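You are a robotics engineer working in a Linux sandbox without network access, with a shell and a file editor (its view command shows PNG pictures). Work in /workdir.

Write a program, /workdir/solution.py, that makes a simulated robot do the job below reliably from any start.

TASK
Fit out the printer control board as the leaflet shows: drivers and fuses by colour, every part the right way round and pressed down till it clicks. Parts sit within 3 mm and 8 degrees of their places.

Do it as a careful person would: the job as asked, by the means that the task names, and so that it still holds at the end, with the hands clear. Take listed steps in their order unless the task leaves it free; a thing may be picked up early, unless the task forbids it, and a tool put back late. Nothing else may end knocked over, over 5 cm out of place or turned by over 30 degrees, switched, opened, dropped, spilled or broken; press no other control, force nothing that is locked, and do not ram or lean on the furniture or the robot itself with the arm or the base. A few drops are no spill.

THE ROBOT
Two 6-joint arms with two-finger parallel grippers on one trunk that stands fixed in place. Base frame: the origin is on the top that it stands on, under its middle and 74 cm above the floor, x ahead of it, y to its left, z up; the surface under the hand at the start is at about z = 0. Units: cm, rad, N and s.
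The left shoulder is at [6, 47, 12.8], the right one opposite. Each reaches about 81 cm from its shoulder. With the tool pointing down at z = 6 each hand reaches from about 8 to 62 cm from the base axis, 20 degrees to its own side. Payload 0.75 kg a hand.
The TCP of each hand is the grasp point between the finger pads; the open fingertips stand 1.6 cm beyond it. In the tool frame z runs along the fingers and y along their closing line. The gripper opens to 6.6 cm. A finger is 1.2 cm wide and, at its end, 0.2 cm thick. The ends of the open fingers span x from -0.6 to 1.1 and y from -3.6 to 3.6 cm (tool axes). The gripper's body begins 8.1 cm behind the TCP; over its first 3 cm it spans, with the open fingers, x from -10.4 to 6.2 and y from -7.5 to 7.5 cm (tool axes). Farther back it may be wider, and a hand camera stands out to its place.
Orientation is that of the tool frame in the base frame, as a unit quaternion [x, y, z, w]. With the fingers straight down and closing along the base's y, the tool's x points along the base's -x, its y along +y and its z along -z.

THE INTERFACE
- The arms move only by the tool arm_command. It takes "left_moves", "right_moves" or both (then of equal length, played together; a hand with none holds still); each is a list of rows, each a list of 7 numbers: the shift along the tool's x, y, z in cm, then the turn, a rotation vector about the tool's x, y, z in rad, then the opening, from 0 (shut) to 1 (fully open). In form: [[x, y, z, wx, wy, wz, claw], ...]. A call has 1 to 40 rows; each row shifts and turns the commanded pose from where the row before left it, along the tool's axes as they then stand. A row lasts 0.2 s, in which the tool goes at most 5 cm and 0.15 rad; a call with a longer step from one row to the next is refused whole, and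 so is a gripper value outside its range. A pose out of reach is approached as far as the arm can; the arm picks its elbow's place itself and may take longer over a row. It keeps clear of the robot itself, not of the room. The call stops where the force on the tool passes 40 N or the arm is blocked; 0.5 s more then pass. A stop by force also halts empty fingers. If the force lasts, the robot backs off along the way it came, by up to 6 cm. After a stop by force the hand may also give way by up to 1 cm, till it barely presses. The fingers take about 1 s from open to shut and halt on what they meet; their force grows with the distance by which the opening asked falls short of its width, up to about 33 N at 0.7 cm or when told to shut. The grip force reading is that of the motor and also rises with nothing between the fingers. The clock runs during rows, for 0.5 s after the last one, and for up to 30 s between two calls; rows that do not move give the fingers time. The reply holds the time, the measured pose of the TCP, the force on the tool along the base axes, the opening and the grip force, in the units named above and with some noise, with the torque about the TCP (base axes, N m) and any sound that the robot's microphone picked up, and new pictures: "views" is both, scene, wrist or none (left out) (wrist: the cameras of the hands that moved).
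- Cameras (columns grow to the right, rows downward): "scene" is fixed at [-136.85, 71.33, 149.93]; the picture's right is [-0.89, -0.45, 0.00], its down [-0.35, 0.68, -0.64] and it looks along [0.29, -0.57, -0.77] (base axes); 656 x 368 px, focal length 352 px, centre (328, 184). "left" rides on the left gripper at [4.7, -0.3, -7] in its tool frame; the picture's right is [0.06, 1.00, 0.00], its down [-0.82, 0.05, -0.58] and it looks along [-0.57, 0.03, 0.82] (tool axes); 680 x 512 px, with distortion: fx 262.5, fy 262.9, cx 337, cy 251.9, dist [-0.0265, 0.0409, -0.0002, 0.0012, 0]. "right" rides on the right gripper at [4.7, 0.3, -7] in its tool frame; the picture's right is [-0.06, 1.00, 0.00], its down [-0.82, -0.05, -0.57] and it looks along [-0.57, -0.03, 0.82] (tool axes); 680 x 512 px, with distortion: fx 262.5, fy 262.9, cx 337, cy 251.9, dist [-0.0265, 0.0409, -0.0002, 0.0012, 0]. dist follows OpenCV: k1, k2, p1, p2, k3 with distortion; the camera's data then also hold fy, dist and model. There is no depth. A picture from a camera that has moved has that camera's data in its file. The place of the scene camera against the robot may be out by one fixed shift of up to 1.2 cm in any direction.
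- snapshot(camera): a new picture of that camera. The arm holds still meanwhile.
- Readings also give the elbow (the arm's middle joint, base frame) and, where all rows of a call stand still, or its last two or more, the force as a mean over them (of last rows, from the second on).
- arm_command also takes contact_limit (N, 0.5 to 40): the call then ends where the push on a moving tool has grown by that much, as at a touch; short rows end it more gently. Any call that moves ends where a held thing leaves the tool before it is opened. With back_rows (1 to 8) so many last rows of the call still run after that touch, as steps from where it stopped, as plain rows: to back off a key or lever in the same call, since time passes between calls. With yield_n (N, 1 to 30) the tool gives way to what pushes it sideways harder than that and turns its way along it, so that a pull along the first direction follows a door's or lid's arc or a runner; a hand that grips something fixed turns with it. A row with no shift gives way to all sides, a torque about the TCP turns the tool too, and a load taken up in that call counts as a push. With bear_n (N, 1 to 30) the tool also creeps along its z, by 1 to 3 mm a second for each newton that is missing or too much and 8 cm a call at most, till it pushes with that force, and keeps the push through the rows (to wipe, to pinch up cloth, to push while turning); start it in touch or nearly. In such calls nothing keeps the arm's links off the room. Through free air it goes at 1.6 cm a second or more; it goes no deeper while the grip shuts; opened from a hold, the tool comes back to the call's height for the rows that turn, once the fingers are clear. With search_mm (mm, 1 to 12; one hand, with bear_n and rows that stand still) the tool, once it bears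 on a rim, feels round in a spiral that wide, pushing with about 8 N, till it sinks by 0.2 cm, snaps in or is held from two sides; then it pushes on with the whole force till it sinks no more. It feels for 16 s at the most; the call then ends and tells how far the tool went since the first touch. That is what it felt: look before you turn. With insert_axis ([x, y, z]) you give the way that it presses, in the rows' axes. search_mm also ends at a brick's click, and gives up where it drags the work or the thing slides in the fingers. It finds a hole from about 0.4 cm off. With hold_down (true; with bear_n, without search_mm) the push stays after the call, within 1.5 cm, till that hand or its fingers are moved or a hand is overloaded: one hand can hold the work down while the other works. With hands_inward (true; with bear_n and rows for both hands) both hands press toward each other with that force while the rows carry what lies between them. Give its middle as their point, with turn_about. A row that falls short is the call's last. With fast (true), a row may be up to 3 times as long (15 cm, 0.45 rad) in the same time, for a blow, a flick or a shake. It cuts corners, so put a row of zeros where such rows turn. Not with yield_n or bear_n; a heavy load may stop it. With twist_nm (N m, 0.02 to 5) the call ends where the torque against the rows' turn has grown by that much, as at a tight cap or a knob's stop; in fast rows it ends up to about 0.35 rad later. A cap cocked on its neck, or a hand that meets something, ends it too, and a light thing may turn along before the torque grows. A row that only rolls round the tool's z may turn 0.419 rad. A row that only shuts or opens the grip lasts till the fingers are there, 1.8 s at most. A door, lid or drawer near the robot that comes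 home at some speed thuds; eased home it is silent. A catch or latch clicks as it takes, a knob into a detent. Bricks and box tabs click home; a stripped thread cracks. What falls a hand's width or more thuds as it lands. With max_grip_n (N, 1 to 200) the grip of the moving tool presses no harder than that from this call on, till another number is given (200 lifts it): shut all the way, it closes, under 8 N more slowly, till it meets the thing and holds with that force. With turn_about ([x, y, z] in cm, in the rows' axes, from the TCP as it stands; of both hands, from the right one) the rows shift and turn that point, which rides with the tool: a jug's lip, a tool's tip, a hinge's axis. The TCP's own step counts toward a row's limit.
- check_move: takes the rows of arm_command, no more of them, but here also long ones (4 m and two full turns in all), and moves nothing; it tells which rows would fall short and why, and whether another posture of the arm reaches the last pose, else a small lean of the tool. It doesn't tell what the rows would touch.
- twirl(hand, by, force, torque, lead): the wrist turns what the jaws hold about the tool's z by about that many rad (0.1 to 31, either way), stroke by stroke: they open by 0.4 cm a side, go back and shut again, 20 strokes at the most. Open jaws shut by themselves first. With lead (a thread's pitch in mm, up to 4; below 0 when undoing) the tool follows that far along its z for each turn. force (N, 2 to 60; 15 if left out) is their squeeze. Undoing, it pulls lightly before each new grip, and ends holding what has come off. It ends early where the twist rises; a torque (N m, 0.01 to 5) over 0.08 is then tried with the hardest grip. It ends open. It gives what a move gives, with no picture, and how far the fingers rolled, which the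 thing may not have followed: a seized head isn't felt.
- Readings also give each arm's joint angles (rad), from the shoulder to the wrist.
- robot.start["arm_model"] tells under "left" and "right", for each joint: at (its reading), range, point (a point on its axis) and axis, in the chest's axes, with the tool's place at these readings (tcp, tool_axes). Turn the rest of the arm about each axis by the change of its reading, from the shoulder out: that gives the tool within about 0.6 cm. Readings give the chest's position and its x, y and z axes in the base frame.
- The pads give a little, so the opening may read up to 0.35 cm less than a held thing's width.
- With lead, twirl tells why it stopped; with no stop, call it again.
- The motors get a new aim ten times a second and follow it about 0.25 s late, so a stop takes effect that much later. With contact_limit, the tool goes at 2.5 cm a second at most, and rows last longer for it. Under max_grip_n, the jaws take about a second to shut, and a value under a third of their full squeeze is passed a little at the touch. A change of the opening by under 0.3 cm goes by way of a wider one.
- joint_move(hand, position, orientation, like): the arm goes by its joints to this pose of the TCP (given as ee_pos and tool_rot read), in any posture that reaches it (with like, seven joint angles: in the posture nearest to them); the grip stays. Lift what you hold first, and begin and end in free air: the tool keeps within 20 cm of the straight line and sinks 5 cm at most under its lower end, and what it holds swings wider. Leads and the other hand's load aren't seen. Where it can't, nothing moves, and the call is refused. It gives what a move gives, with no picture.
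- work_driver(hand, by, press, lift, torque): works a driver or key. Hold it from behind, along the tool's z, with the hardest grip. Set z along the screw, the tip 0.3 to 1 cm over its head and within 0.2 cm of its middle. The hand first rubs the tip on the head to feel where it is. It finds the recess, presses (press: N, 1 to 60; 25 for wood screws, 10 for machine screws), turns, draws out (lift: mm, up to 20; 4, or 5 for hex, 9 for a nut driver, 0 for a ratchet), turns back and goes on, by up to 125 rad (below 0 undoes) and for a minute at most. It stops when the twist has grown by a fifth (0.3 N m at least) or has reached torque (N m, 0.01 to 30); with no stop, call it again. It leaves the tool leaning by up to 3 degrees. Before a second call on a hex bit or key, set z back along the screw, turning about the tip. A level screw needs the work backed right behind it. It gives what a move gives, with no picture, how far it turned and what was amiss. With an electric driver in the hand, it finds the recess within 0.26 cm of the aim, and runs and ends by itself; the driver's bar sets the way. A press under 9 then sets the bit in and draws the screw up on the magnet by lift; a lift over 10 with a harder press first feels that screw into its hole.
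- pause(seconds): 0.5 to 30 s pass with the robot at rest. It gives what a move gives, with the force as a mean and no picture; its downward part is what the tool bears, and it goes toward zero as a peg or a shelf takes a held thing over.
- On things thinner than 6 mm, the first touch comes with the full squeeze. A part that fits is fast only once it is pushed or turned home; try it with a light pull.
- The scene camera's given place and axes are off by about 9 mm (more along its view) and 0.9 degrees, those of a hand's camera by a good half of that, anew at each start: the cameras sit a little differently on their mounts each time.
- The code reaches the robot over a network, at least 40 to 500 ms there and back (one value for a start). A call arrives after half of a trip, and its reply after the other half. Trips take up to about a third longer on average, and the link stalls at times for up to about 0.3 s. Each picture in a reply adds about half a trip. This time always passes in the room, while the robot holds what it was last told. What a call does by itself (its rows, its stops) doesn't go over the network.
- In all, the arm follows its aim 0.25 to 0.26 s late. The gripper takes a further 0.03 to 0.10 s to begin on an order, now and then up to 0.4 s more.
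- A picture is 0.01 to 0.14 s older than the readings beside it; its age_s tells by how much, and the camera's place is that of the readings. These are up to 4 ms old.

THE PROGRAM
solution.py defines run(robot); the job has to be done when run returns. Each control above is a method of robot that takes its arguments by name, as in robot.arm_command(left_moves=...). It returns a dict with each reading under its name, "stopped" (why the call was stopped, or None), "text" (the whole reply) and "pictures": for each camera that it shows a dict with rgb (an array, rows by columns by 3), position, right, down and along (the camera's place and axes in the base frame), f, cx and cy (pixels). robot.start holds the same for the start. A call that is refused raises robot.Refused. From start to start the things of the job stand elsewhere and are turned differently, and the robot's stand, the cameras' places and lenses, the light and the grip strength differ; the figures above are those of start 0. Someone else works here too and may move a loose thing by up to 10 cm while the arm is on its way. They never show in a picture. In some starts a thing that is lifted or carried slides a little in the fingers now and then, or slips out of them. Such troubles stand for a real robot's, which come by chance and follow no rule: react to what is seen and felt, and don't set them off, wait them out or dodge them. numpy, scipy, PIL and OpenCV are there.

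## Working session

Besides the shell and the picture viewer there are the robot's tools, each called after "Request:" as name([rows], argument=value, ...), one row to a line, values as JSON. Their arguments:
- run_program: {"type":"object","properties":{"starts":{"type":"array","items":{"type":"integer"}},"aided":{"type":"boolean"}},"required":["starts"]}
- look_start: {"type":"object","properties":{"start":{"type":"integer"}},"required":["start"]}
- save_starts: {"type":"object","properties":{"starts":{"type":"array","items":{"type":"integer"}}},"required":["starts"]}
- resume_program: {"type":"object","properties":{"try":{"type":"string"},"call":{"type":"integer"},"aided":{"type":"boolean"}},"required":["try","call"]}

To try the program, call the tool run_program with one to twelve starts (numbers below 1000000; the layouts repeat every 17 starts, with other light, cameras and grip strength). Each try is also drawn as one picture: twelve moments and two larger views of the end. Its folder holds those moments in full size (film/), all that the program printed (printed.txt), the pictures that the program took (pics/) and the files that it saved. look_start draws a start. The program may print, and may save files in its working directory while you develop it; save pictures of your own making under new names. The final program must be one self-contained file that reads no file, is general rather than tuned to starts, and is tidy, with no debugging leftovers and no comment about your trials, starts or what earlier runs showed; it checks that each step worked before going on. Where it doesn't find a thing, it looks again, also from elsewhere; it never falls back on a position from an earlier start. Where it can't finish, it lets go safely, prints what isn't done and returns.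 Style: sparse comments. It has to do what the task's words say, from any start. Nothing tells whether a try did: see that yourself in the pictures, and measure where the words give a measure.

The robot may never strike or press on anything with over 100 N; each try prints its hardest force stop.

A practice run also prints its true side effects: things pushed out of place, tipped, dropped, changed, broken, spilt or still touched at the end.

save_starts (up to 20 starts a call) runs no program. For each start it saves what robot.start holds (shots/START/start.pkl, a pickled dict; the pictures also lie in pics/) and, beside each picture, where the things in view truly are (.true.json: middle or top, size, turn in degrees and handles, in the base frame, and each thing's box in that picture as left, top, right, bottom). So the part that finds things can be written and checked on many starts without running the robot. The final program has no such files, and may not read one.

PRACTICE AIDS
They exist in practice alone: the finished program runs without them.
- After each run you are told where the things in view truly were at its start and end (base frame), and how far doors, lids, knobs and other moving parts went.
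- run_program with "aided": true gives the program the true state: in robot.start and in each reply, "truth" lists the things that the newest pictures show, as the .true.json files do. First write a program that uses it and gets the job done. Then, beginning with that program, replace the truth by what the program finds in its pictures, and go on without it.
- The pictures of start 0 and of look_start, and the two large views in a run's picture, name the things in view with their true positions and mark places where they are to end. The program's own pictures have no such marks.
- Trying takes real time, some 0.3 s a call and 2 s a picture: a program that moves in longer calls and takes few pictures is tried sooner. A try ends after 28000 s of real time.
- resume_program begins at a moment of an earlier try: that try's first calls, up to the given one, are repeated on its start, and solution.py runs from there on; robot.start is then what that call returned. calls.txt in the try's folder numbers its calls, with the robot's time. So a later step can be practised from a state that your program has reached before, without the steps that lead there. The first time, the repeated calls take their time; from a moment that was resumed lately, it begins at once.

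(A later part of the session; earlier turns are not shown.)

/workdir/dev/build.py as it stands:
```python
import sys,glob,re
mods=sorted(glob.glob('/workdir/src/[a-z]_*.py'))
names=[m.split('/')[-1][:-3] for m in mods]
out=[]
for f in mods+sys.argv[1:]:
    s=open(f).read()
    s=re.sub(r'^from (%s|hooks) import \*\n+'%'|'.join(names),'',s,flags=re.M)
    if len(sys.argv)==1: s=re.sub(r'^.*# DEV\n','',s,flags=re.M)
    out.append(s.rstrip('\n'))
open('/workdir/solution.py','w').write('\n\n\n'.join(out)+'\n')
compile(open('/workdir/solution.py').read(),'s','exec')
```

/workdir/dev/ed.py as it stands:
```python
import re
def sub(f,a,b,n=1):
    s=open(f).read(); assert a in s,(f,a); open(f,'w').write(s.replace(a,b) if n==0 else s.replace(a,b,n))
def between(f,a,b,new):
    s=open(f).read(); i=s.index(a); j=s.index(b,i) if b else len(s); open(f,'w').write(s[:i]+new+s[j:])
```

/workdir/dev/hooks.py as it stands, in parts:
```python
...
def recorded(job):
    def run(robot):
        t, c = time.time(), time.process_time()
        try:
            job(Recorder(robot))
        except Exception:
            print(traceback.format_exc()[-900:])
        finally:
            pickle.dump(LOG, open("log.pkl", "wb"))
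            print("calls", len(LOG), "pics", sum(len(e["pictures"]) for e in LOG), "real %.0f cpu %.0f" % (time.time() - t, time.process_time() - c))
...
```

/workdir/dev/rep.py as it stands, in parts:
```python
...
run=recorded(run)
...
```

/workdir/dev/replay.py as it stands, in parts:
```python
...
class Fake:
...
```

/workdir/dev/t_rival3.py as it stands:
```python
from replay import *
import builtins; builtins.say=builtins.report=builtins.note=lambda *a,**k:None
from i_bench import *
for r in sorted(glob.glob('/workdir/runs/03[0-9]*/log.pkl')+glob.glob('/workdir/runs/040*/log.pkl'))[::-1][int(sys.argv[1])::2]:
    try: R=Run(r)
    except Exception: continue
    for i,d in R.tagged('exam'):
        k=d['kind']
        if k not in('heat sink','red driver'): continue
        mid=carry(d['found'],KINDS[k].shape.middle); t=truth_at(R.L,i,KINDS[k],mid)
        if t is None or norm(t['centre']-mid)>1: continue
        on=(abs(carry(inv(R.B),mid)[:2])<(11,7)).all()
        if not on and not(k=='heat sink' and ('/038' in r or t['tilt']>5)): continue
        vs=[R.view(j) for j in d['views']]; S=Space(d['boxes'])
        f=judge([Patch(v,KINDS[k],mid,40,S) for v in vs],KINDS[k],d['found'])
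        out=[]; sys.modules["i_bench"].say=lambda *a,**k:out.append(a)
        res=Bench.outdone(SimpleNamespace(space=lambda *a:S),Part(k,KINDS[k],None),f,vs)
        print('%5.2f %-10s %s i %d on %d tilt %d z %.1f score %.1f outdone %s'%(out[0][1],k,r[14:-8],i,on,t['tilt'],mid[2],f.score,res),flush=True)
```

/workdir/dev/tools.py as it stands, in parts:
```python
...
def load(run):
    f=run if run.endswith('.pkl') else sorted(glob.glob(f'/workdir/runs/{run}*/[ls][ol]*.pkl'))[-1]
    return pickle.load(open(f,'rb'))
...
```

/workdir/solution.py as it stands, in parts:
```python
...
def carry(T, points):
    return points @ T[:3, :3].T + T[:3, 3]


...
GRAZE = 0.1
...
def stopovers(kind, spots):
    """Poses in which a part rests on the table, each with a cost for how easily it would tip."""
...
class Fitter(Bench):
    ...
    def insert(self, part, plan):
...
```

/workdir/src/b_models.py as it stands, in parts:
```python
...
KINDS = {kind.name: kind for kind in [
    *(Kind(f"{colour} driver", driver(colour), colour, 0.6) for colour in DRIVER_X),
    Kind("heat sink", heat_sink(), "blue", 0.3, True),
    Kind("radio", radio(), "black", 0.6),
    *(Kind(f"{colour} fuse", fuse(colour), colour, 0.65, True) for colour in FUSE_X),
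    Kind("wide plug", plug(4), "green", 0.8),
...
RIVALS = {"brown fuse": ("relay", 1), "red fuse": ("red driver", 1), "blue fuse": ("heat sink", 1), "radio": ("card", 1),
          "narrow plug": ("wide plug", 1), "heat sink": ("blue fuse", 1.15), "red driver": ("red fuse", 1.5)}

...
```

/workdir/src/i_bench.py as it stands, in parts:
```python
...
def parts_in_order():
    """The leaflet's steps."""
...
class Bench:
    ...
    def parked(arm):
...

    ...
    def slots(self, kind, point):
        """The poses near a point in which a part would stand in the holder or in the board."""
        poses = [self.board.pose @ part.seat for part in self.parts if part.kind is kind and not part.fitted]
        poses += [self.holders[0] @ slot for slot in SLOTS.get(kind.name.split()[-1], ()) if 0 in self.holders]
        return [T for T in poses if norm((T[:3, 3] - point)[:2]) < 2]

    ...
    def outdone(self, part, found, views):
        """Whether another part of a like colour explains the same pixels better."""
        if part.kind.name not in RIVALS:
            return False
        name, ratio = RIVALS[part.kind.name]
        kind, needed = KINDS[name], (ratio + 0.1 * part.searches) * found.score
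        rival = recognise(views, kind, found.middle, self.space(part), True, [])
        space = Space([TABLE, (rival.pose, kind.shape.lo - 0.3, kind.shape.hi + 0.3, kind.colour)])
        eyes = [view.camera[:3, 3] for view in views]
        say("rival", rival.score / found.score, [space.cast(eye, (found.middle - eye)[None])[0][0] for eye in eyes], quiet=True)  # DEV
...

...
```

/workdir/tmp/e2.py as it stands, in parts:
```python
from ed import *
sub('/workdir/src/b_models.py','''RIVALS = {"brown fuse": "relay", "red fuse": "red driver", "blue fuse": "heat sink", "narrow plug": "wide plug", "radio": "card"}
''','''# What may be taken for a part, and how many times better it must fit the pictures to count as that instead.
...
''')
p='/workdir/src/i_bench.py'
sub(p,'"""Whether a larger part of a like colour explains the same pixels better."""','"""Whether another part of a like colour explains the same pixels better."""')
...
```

```bash
cd /workdir && cat > tmp/e3.py <<'E'
from ed import *
sub('/workdir/src/b_models.py','("blue fuse", 1.15)','("blue fuse", 1.3)')
p='/workdir/src/i_bench.py'
sub(p,'"""Whether another part of a like colour explains the same pixels better."""','"""Whether, away from a part\'s own places, another of a like colour explains the same pixels better."""')
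sub(p,'if part.kind.name not in RIVALS:','if part.kind.name not in RIVALS or self.slots(part.kind, found.middle):')
sub('/workdir/dev/t_rival3.py',"SimpleNamespace(space=lambda *a:S)","SimpleNamespace(space=lambda *a:S,slots=lambda k,p:Bench.slots(SimpleNamespace(board=SimpleNamespace(pose=R.B),parts=parts_in_order(),holders={}),k,p))")
sub('/workdir/dev/t_rival3.py',"        print('%5.2f","        if out: print('%5.2f")
E
./py tmp/e3.py; (timeout 550 ./py dev/t_rival3.py 0 > tmp/r0.txt 2>&1 & timeout 550 ./py dev/t_rival3.py 1 > tmp/r1.txt 2>&1; wait); cat tmp/r0.txt tmp/r1.txt | wc -l; cat tmp/r0.txt tmp/r1.txt | sort -rn | head -6; grep -h True tmp/r0.txt tmp/r1.txt
./py dev/build.py && ./py dev/lint.py; diff tmp/final_v1.py solution.py
cat > tmp/t.py <<'E'
import sys; sys.path.insert(0,'/workdir/dev')
from frompics import *
F=Fitter(Fake(pickle.load(open('/workdir/shots/0/start.pkl','rb'))))
print([F.parked(a) for a in F.arms])
import importlib.util as u
sp=u.spec_from_file_location('v1','/workdir/tmp/final_v1.py'); v1=u.module_from_spec(sp); sp.loader.exec_module(v1)
for k in KINDS:
    a=list(stopovers(KINDS[k],[np.array([30.,2,0])],[])); b=list(v1.stopovers(v1.KINDS[k],[np.array([30.,2,0])]))
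    assert len(a)==len(b) and max(abs(x[1]-y[1]).max()+abs(x[0]-y[0]) for x,y in zip(a,b))<2e-3,k
    for R in Rotation.random(20).as_matrix():
        c=list(stopovers(KINDS[k],[np.array([30.,2,0])],[R[2]]))[-1][1]
        assert abs(c[2,:3]-R[2]).max()<1e-6 and abs(carry(c,KINDS[k].shape.vertices)[:,2].min()-GRAZE)<1e-6
print('ok')
E
./py tmp/t.py
```

```text
57
 1.98 heat sink  033_start53 i 411 on 1 tilt 90 z 2.1 score 0.6 outdone True
 0.92 heat sink  038_start82 i 210 on 0 tilt 0 z 0.7 score 4.3 outdone False
 0.91 heat sink  030_start45 i 613 on 0 tilt 90 z 1.0 score 5.3 outdone False
 0.85 heat sink  030_start45 i 613 on 0 tilt 90 z 0.9 score 5.4 outdone False
 0.76 heat sink  038_start74 i 132 on 0 tilt 0 z 0.8 score 3.6 outdone False
 0.71 heat sink  038_start73 i 375 on 0 tilt 0 z 0.8 score 5.0 outdone False
 1.98 heat sink  033_start53 i 411 on 1 tilt 90 z 2.1 score 0.6 outdone True
unused {'run'}
attrs? {'update', 'append'}
lines 2248 longest 132
327c327,329
< RIVALS = {"brown fuse": "relay", "red fuse": "red driver", "blue fuse": "heat sink", "narrow plug": "wide plug", "radio": "card"}
---
> # What may be taken for a part, and how many times better it must fit the pictures to count as that instead.
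> RIVALS = {"brown fuse": ("relay", 1), "red fuse": ("red driver", 1), "blue fuse": ("heat sink", 1), "radio": ("card", 1),
>           "narrow plug": ("wide plug", 1), "heat sink": ("blue fuse", 1.3), "red driver": ("red fuse", 1.5)}
1403,1405c1405,1407
< def stopovers(kind, spots):
<     """Poses in which a part rests on the table, each with a cost for how easily it would tip."""
<     for up in UPS[:6]:
---
> def stopovers(kind, spots, last_resorts):
>     """Poses in which a part rests on the table, or has another side up at need, each with a cost for how easily it would tip."""
>     for number, up in enumerate([*UPS[:6], *last_resorts]):
1408c1410
<         if slender < 3.5:
---
>         if slender < 3.5 or number >= 6:
1410c1412,1413
<                 yield 0.3 * slender, frame(spot + (np.ptp(heights) / 2 + GRAZE) * Z - R @ kind.shape.middle, R)
---
>                 place = spot + (GRAZE - heights.min()) * Z - R @ kind.shape.middle * (1, 1, 0)
>                 yield 0.3 * slender if number < 6 else 8, frame(place, R)
1413c1416
< def plan_stopover(arms, kind, start, seats, space, spots, failed):
---
> def plan_stopover(arms, kind, start, seats, space, rests, failed):
1415c1418
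<     costs, poses = zip(*stopovers(kind, spots))
---
>     costs, poses = zip(*rests)
1590c1593
<         return arm.reach(frame((27, 36 * arm.sign, 20), facing(-60 * arm.sign * DEG)))
---
>         return arm.reach(frame((27, 36 * arm.sign, 20), facing(-90 * arm.sign * DEG)))
1716,1717c1719,1720
<         """Whether a larger part of a like colour explains the same pixels better."""
<         if part.kind.name not in RIVALS:
---
>         """Whether, away from a part's own places, another of a like colour explains the same pixels better."""
>         if part.kind.name not in RIVALS or self.slots(part.kind, found.middle):
1719c1722,1723
<         kind = KINDS[RIVALS[part.kind.name]]
---
>         name, ratio = RIVALS[part.kind.name]
>         kind, needed = KINDS[name], (ratio + 0.1 * part.searches) * found.score
1723c1727
<         return rival.score > found.score and all(space.cast(eye, (found.middle - eye)[None])[0] == kind.colour for eye in eyes)
---
>         return rival.score > needed and all(space.cast(eye, (found.middle - eye)[None])[0] == kind.colour for eye in eyes)
2174c2178,2179
<             first, onward = plan_stopover(self.arms, part.kind, start, seats, space, self.free_spots(part), part.failed)
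---
>             rests = stopovers(part.kind, self.free_spots(part), [start[2, :3].clip(-1, 1)] * int(plan.cost == np.inf))
>             first, onward = plan_stopover(self.arms, part.kind, start, seats, space, rests, part.failed)
2207a2213
>                 print(f"A step with the {part.name} failed: {trouble}")
[array([ 0.5 , -0.4 ,  2.01, -0.  ,  1.53, -1.07]), array([ 0.5 , -0.4 ,  2.01,  0.  ,  1.53, -1.07])]
ok
```

```bash
cd /workdir && grep -n "WANT" dev/rep.py; sed -i "s/^WANT *= *\[\]/WANT=['blue fuse']/" dev/rep.py; grep -n "^WANT" dev/rep.py; ./py dev/build.py dev/hooks.py dev/rep.py; sed -n '250,262p' runs/041_start95/calls.txt; tail -1 runs/041_start95/calls.txt; grep -n "s joint_move" runs/041_start95/calls.txt | sed -n '1,60p' | cut -d: -f1 | tr '\n' ' '
```

```text
27:def wanted(part): return not WANT or any(w in part.name for w in WANT)
28:WANT=[]
28:WANT=['blue fuse']
250 804.0 s arm_command
251 806.5 s arm_command
252 809.5 s arm_command
253 812.0 s arm_command
254 814.4 s arm_command
255 817.6 s arm_command
256 821.8 s arm_command
257 827.8 s arm_command
258 832.4 s arm_command
259 835.0 s arm_command
260 837.5 s arm_command
261 840.0 s arm_command
262 842.6 s arm_command
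609 2203.2 s arm_command
1 2 28 34 48 55 69 75 91 97 115 121 131 144 150 159 174 180 190 207 214 226 233 274 281 291 299 305 320 328 338 347 364 370 449 455 472 478 491 497 512 519 533 543 552 
```

Request:
resume_program(try="041_start95", call=245, aided=true)

```text
start 95: the program ran to its end; ended at 785 s after 0 calls; force stops 0; side effects: none; picture: runs/042_start95/film.png
truly, at the start (base frame, cm): purple motor driver middle [36.9, 22.9, 0.6], turned -84.0 degrees; red motor driver middle [41.6, 0.1, 0.6], turned -171.0 degrees; yellow motor driver middle [33.7, 20.4, 1.2], turned 122.0 degrees; pink motor driver middle [25.5, 15.9, 1.2], turned 83.0 degrees; wide terminal plug middle [27.4, -36.0, 1.2], turned -112.0 degrees; narrow terminal plug middle [34.4, -6.4, 1.2], turned -155.0 degrees; relay middle [35.0, -14.6, 1.5], turned -122.0 degrees; heat sink middle [41.1, 6.5, 0.8], turned 100.0 degrees; heat sink middle [37.4, 10.0, 0.8], turned -159.0 degrees; heat sink middle [37.1, -22.6, 0.8], turned -123.0 degrees; driver holder middle [26.7, 16.0, 0.9], turned -90.0 degrees; fuse holder middle [25.6, -25.1, 0.7], turned -91.0 degrees; retaining cap middle [33.2, 30.5, 0.8], turned -90.0 degrees; leaflet middle [57.4, -2.5, 13.3], turned -91.0 degrees; idler gear middle [26.4, 32.5, 0.8], turned -90.0 degrees; spur gear middle [33.7, 37.5, 0.6], turned -90.0 degrees
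truly, at the end (base frame, cm): purple motor driver middle [27.1, 4.0, 2.0], turned -90.0 degrees; red motor driver middle [27.1, 0.7, 2.0], turned -90.0 degrees; yellow motor driver middle [27.1, -2.6, 2.0], turned -90.0 degrees; pink motor driver middle [27.1, -5.9, 2.0], turned -90.0 degrees; brown fuse middle [7.0, -9.9, 0.3], turned 117.0 degrees; red fuse middle [7.4, -21.8, 0.3], turned -42.0 degrees; blue fuse middle [43.0, -3.3, 1.0], turned -13.0 degrees; wide terminal plug middle [27.4, -36.0, 1.2], turned -112.0 degrees; narrow terminal plug middle [34.4, -6.4, 1.2], turned -155.0 degrees; relay middle [35.0, -14.6, 1.5], turned -122.0 degrees; radio module middle [10.0, -2.1, 0.8], turned 106.0 degrees; memory card middle [21.1, 18.6, 2.2], turned -90.0 degrees; memory stick middle [21.1, 13.2, 2.9], turned -90.0 degrees; heat sink middle [27.1, 0.7, 3.1], turned 90.0 degrees; heat sink middle [27.1, 4.0, 3.1], turned -90.0 degrees; heat sink middle [40.5, -29.5, 0.8], turned -129.0 degrees
Traceback (most recent call last):
  File "solution.py", line 2324, in run
    job(Recorder(robot))
    ~~~^^^^^^^^^^^^^^^^^
  File "solution.py", line 2276, in run
    fitter = Fitter(robot)
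  File "solution.py", line 1572, in __init__
    self.arms = [Arm(robot, side) for side in ("left", "right")]
                 ~~~^^^^^^^^^^^^^
  File "solution.py", line 604, in __init__
    picture = robot.start["pictures"][side]
              ~~~~~~~~~~~~~~~~~~~~~~~^^^^^^
KeyError: 'right'

calls 1 pics 1 real 0 cpu 0
```

```bash
cd /workdir && grep -n "job(Recorder" -B4 -A3 dev/hooks.py && cat > tmp/e4.py <<'E'
from ed import *
sub('/workdir/dev/hooks.py','def run(robot):\n','''def run(robot):
    for side in ("left", "right"):
        if side not in robot.start["pictures"]: robot.start["pictures"][side] = robot.snapshot(camera=side)["pictures"][side]
''')
E
./py tmp/e4.py && ./py dev/build.py dev/hooks.py dev/rep.py && grep -n "def run" -A4 solution.py
```

```text
33-def recorded(job):
34-    def run(robot):
35-        t, c = time.time(), time.process_time()
36-        try:
37:            job(Recorder(robot))
38-        except Exception:
39-            print(traceback.format_exc()[-900:])
40-        finally:Traceback (most recent call last):
  File "/workdir/dev/build.py", line 11, in <module>
    compile(open('/workdir/solution.py').read(),'s','exec')
    ~~~~~~~^^^^^^^^^^^^^^^^^^^^^^^^^^^^^^^^^^^^^^^^^^^^^^^^
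  File "s", line 2322
    for side in ("left", "right"):
    ^^^
IndentationError: expected an indented block after function definition on line 2321
```

Request:
resume_program(try="041_start95", call=245, aided=true)

```text
start 95: the program crashed; ended at 785 s after 0 calls; force stops 0; side effects: none; picture: runs/043_start95/film.png
truly, at the start (base frame, cm): purple motor driver middle [36.9, 22.9, 0.6], turned -84.0 degrees; red motor driver middle [41.6, 0.1, 0.6], turned -171.0 degrees; yellow motor driver middle [33.7, 20.4, 1.2], turned 122.0 degrees; pink motor driver middle [25.5, 15.9, 1.2], turned 83.0 degrees; wide terminal plug middle [27.4, -36.0, 1.2], turned -112.0 degrees; narrow terminal plug middle [34.4, -6.4, 1.2], turned -155.0 degrees; relay middle [35.0, -14.6, 1.5], turned -122.0 degrees; heat sink middle [41.1, 6.5, 0.8], turned 100.0 degrees; heat sink middle [37.4, 10.0, 0.8], turned -159.0 degrees; heat sink middle [37.1, -22.6, 0.8], turned -123.0 degrees; driver holder middle [26.7, 16.0, 0.9], turned -90.0 degrees; fuse holder middle [25.6, -25.1, 0.7], turned -91.0 degrees; retaining cap middle [33.2, 30.5, 0.8], turned -90.0 degrees; leaflet middle [57.4, -2.5, 13.3], turned -91.0 degrees; idler gear middle [26.4, 32.5, 0.8], turned -90.0 degrees; spur gear middle [33.7, 37.5, 0.6], turned -90.0 degrees
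truly, at the end (base frame, cm): purple motor driver middle [27.1, 4.0, 2.0], turned -90.0 degrees; red motor driver middle [27.1, 0.7, 2.0], turned -90.0 degrees; yellow motor driver middle [27.1, -2.6, 2.0], turned -90.0 degrees; pink motor driver middle [27.1, -5.9, 2.0], turned -90.0 degrees; brown fuse middle [7.0, -9.9, 0.3], turned 117.0 degrees; red fuse middle [7.4, -21.8, 0.3], turned -42.0 degrees; blue fuse middle [43.0, -3.3, 1.0], turned -13.0 degrees; wide terminal plug middle [27.4, -36.0, 1.2], turned -112.0 degrees; narrow terminal plug middle [34.4, -6.4, 1.2], turned -155.0 degrees; relay middle [35.0, -14.6, 1.5], turned -122.0 degrees; radio module middle [10.0, -2.1, 0.8], turned 106.0 degrees; memory card middle [21.1, 18.6, 2.2], turned -90.0 degrees; memory stick middle [21.1, 13.2, 2.9], turned -90.0 degrees; heat sink middle [27.1, 0.7, 3.1], turned 90.0 degrees; heat sink middle [27.1, 4.0, 3.1], turned -90.0 degrees; heat sink middle [40.5, -29.5, 0.8], turned -129.0 degrees
Traceback (most recent call last):
  File "solution.py", line 2322
    for side in ("left", "right"):
    ^^^
IndentationError: expected an indented block after function definition on line 2321
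```

```bash
cd /workdir && sed -i 's/^    for side in ("left", "right"):$/        for side in ("left", "right"):/; s/^        if side not in robot.start\["pictures"\]/            if side not in robot.start["pictures"]/' dev/hooks.py && ./py dev/build.py dev/hooks.py dev/rep.py && sed -n 33,40p dev/hooks.py
```

```text
def recorded(job):
    def run(robot):
        for side in ("left", "right"):
            if side not in robot.start["pictures"]: robot.start["pictures"][side] = robot.snapshot(camera=side)["pictures"][side]
        t, c = time.time(), time.process_time()
        try:
            job(Recorder(robot))
        except Exception:
```

Request:
resume_program(try="041_start95", call=245, aided=true)

```text
start 95: the program ran to its end; ended at 2346 s after 371 calls; force stops 0; side effects: none; picture: runs/044_start95/film.png
truly, at the start (base frame, cm): purple motor driver middle [36.9, 22.9, 0.6], turned -84.0 degrees; red motor driver middle [41.6, 0.1, 0.6], turned -171.0 degrees; yellow motor driver middle [33.7, 20.4, 1.2], turned 122.0 degrees; pink motor driver middle [25.5, 15.9, 1.2], turned 83.0 degrees; wide terminal plug middle [27.4, -36.0, 1.2], turned -112.0 degrees; narrow terminal plug middle [34.4, -6.4, 1.2], turned -155.0 degrees; relay middle [35.0, -14.6, 1.5], turned -122.0 degrees; heat sink middle [41.1, 6.5, 0.8], turned 100.0 degrees; heat sink middle [37.4, 10.0, 0.8], turned -159.0 degrees; heat sink middle [37.1, -22.6, 0.8], turned -123.0 degrees; driver holder middle [26.7, 16.0, 0.9], turned -90.0 degrees; fuse holder middle [25.6, -25.1, 0.7], turned -91.0 degrees; retaining cap middle [33.2, 30.5, 0.8], turned -90.0 degrees; leaflet middle [57.4, -2.5, 13.3], turned -91.0 degrees; idler gear middle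 [26.4, 32.5, 0.8], turned -90.0 degrees; spur gear middle [33.7, 37.5, 0.6], turned -90.0 degrees
truly, at the end (base frame, cm): purple motor driver middle [27.1, 4.0, 2.0], turned -90.0 degrees; red motor driver middle [27.1, 0.7, 2.0], turned -90.0 degrees; yellow motor driver middle [27.1, -2.6, 2.0], turned -90.0 degrees; pink motor driver middle [27.1, -5.9, 2.0], turned -90.0 degrees; brown fuse middle [7.0, -9.9, 0.3], turned 117.0 degrees; red fuse middle [7.4, -21.8, 0.3], turned -42.0 degrees; blue fuse middle [19.9, -9.1, 2.5], turned 90.0 degrees; wide terminal plug middle [27.4, -36.0, 1.2], turned -112.0 degrees; narrow terminal plug middle [34.4, -6.4, 1.2], turned -155.0 degrees; relay middle [35.0, -14.6, 1.5], turned -122.0 degrees; radio module middle [10.0, -2.1, 0.8], turned 106.0 degrees; memory stick middle [21.1, 13.2, 2.9], turned -90.0 degrees; heat sink middle [27.1, 0.7, 3.1], turned 90.0 degrees; heat sink middle [27.1, 4.0, 3.1], turned -90.0 degrees; heat sink middle [40.5, -29.5, 0.8], turned -129.0 degrees; heat sink middle [27.1, -2.6, 3.1], turned -90.0 degrees
23 board [23.1 -3.7 -90.4] 4
47 TROUBLE purple driver not found
A step with the purple driver failed: not found
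72 TROUBLE purple driver not found
A step with the purple driver failed: not found
97 TROUBLE purple driver not found
A step with the purple driver failed: not found
126 TROUBLE red driver not found
A step with the red driver failed: not found
155 TROUBLE red driver not found
A step with the red driver failed: not found
184 TROUBLE red driver not found
A step with the red driver failed: not found
211 TROUBLE yellow driver not found
A step with the yellow driver failed: not found
238 TROUBLE yellow driver not found
A step with the yellow driver failed: not found
266 TROUBLE yellow driver not found
A step with the yellow driver failed: not found
325 TROUBLE blue fuse it did not go in
A step with the blue fuse failed: it did not go in
Not fitted: the purple driver (not found)
Not fitted: the red driver (not found)
Not fitted: the yellow driver (not found)
calls 371 pics 272 real 2127 cpu 746
```

```bash
cd /workdir && sed -i "s/^WANT=.*/WANT=[]/" dev/rep.py; ./py dev/build.py && ./py dev/lint.py && cp solution.py tmp/final_v2.py; grep -n "blue fuse" runs/044_start95/out.txt | cut -c1-210 | head -50
```

```text
unused {'run'}
attrs? {'update', 'append'}
lines 2248 longest 132
2:23 stock purple driver None; red driver None; yellow driver None; pink driver [26.6 -6.0 2.0]; heat sink [40.0 -29.6 0.7]; heat sink [26.6 -2.8 3.1]; heat sink [26.6 0.5 3.1]; heat sink [26.7 3.9 3.0]; radio 
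39:277 exam blue fuse fit 1.74 a 0.96 d [0.8 -0.6 0.0] 2 lead 0.31 B 2.62 at [42.4 -3.6 0.9] t90 err [-5.7 -3.3 -1.5] T90 y-0
41:278 exam blue fuse fit 1.81 a 0.97 d [-0.0 0.3 -0.3] 0 lead 0.41 B 2.68 at [42.4 -3.6 0.8] t91 err [-5.8 -3.0 -1.8] T90 y0
43:279 exam blue fuse fit 1.88 a 0.98 d [-0.1 -0.2 -1.8] 0 lead 0.61 B 2.78 at [42.4 -3.6 0.6] t90 err [-5.9 -3.2 -3.6] T90 y0
45:279 stage blue fuse right 3.33 tip [0.0 5.0 13.1] dir [0.0 1.0 0.1] w 0.48 1.58 onward 4.91
46:282 pre blue fuse fit 1.46 a 0.86 d [0.7 0.3 0.2] 1 err [-5.2 -2.9 -3.4] T90 y-0
47:285 grip blue fuse miss 0.06 width -0.10 off [-0.2 0.2 -0.7]
48:286 held blue fuse fit 0.99 a 0.75 d [0.4 1.1 -0.9] 0 err [-4.6 -2.7 -4.3] T90 y0
49:295 exam blue fuse fit 1.72 a 0.96 d [-1.8 -0.2 -0.5] 1 lead 0.68 B 2.80 at [42.0 -6.0 0.9] t90 err [-4.7 -3.4 -1.4] T90 y180
51:295 plan blue fuse right 4.90 tip [0.0 -4.7 11.2] dir [0.0 -0.7 -0.7] w 0.48 1.58
52:298 pre blue fuse fit 1.06 a 0.89 d [-0.6 -1.7 -1.9] 1 err [-5.3 -5.1 -3.2] T90 y179
53:301 grip blue fuse miss 0.11 width -0.08 off [1.0 0.2 0.3]
54:302 held blue fuse fit 0.44 a 0.65 d [-0.3 0.1 -1.3] 0 err [-6.1 -4.3 -2.3] T90 y179
55:305 held blue fuse fit 0.44 a 0.75 d [-0.8 -0.1 0.2] 0 err [-3.3 -1.3 3.3] T1 y178
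56:305 hover blue fuse board [0.4 0.1 0.6]
57:306 poise blue fuse miss [1.7 1.6 -3.8 -0.2]
58:307 poise blue fuse miss [0.3 -0.4 -2.2 0.1]
59:308 down blue fuse miss [-1.2 -0.1 -7.3 -0.1]
60:312 held blue fuse fit 0.42 a 0.75 d [-0.1 -0.1 -0.2] 0 err [-2.9 -1.4 3.6] T0 y179
61:312 hover blue fuse board [0.3 0.2 1.2]
62:313 poise blue fuse miss [0.7 1.9 -5.4 -0.1]
63:314 poise blue fuse miss [-0.1 1.1 -3.0 -0.1]
64:315 poise blue fuse miss [-0.4 0.0 -2.3 0.1]
65:316 down blue fuse miss [-1.9 -0.0 -5.8 0.5]
66:320 held blue fuse fit 0.39 a 0.73 d [-0.1 -0.0 -0.3] 0 err [-3.2 -1.3 2.9] T1 y179
67:320 hover blue fuse board [0.6 0.1 0.6]
68:321 poise blue fuse miss [0.6 0.3 -6.7 0.3]
69:322 poise blue fuse miss [1.3 1.4 -3.0 -0.3]
70:323 poise blue fuse miss [-0.1 0.0 -1.8 -0.0]
71:324 down blue fuse miss [-1.5 -0.1 -6.1 0.4]
72:325 TROUBLE blue fuse it did not go in
73:335 exam blue fuse fit 2.43 a 0.98 d [-2.6 -3.5 -11.9] 89 lead 2.81 B 2.98 at [34.0 -0.3 -0.0] t90 err [-5.0 -2.9 -3.0] T90 y69
75:335 stage blue fuse right 3.64 tip [1.0 0.0 12.4] dir [1.0 0.0 -0.0] w 1.88 2.98 onward 6.27
76:338 pre blue fuse fit 2.06 a 0.95 d [-0.0 0.1 0.1] 1 err [-5.1 -2.9 -2.9] T90 y69
77:340 grip blue fuse miss 0.08 width -0.11 off [0.4 0.3 0.8]
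78:341 held blue fuse fit 1.14 a 0.94 d [-0.1 -0.0 -0.2] 0 err [-5.2 -3.4 -4.5] T90 y17
79:350 exam blue fuse fit 2.27 a 0.98 d [0.6 -0.7 -1.7] 1 lead 2.16 B 2.98 at [42.5 -5.9 0.1] t90 err [-4.5 -3.5 -1.6] T90 y69
81:350 plan blue fuse right 6.35 tip [-1.5 0.0 10.3] dir [0.6 0.0 -0.8] w 1.88 2.98
82:353 pre blue fuse fit 1.64 a 0.94 d [-0.4 -2.0 -2.3] 1 err [-4.9 -5.4 -3.9] T90 y106
83:355 grip blue fuse miss 0.11 width -0.09 off [-0.2 -1.4 0.0]
84:356 held blue fuse fit 0.75 a 0.87 d [0.8 0.0 -1.9] 0 err [-5.1 -5.8 -3.4] T90 y-157
85:359 held blue fuse fit 1.09 a 0.90 d [0.0 -0.2 -0.7] 0 err [-6.1 -2.8 -1.5] T1 y180
86:359 hover blue fuse board [0.1 -1.3 -1.0]
87:360 poise blue fuse miss [0.6 1.2 -6.9 0.1]
88:361 poise blue fuse miss [-0.5 -0.7 -3.4 -0.2]
89:362 poise blue fuse miss [0.1 0.2 -2.1 0.1]
90:363 down blue fuse miss [0.6 0.6 -3.6 0.2]
93:364 pressed blue fuse miss [0.4 -0.2 0.4 0.3] click True
94:367 check blue fuse fit 0.39 a 0.92 d [-0.1 1.4 -0.6] 6 err [-6.4 -1.1 -1.5] T2 y180
95:369 exam blue fuse fit 0.72 a 0.96 d [2.1 -0.3 3.2] 8 lead 1.26 B 2.98 at [19.5 -9.2 2.7] t1 err [-4.3 -1.4 1.8] T2 y180
```

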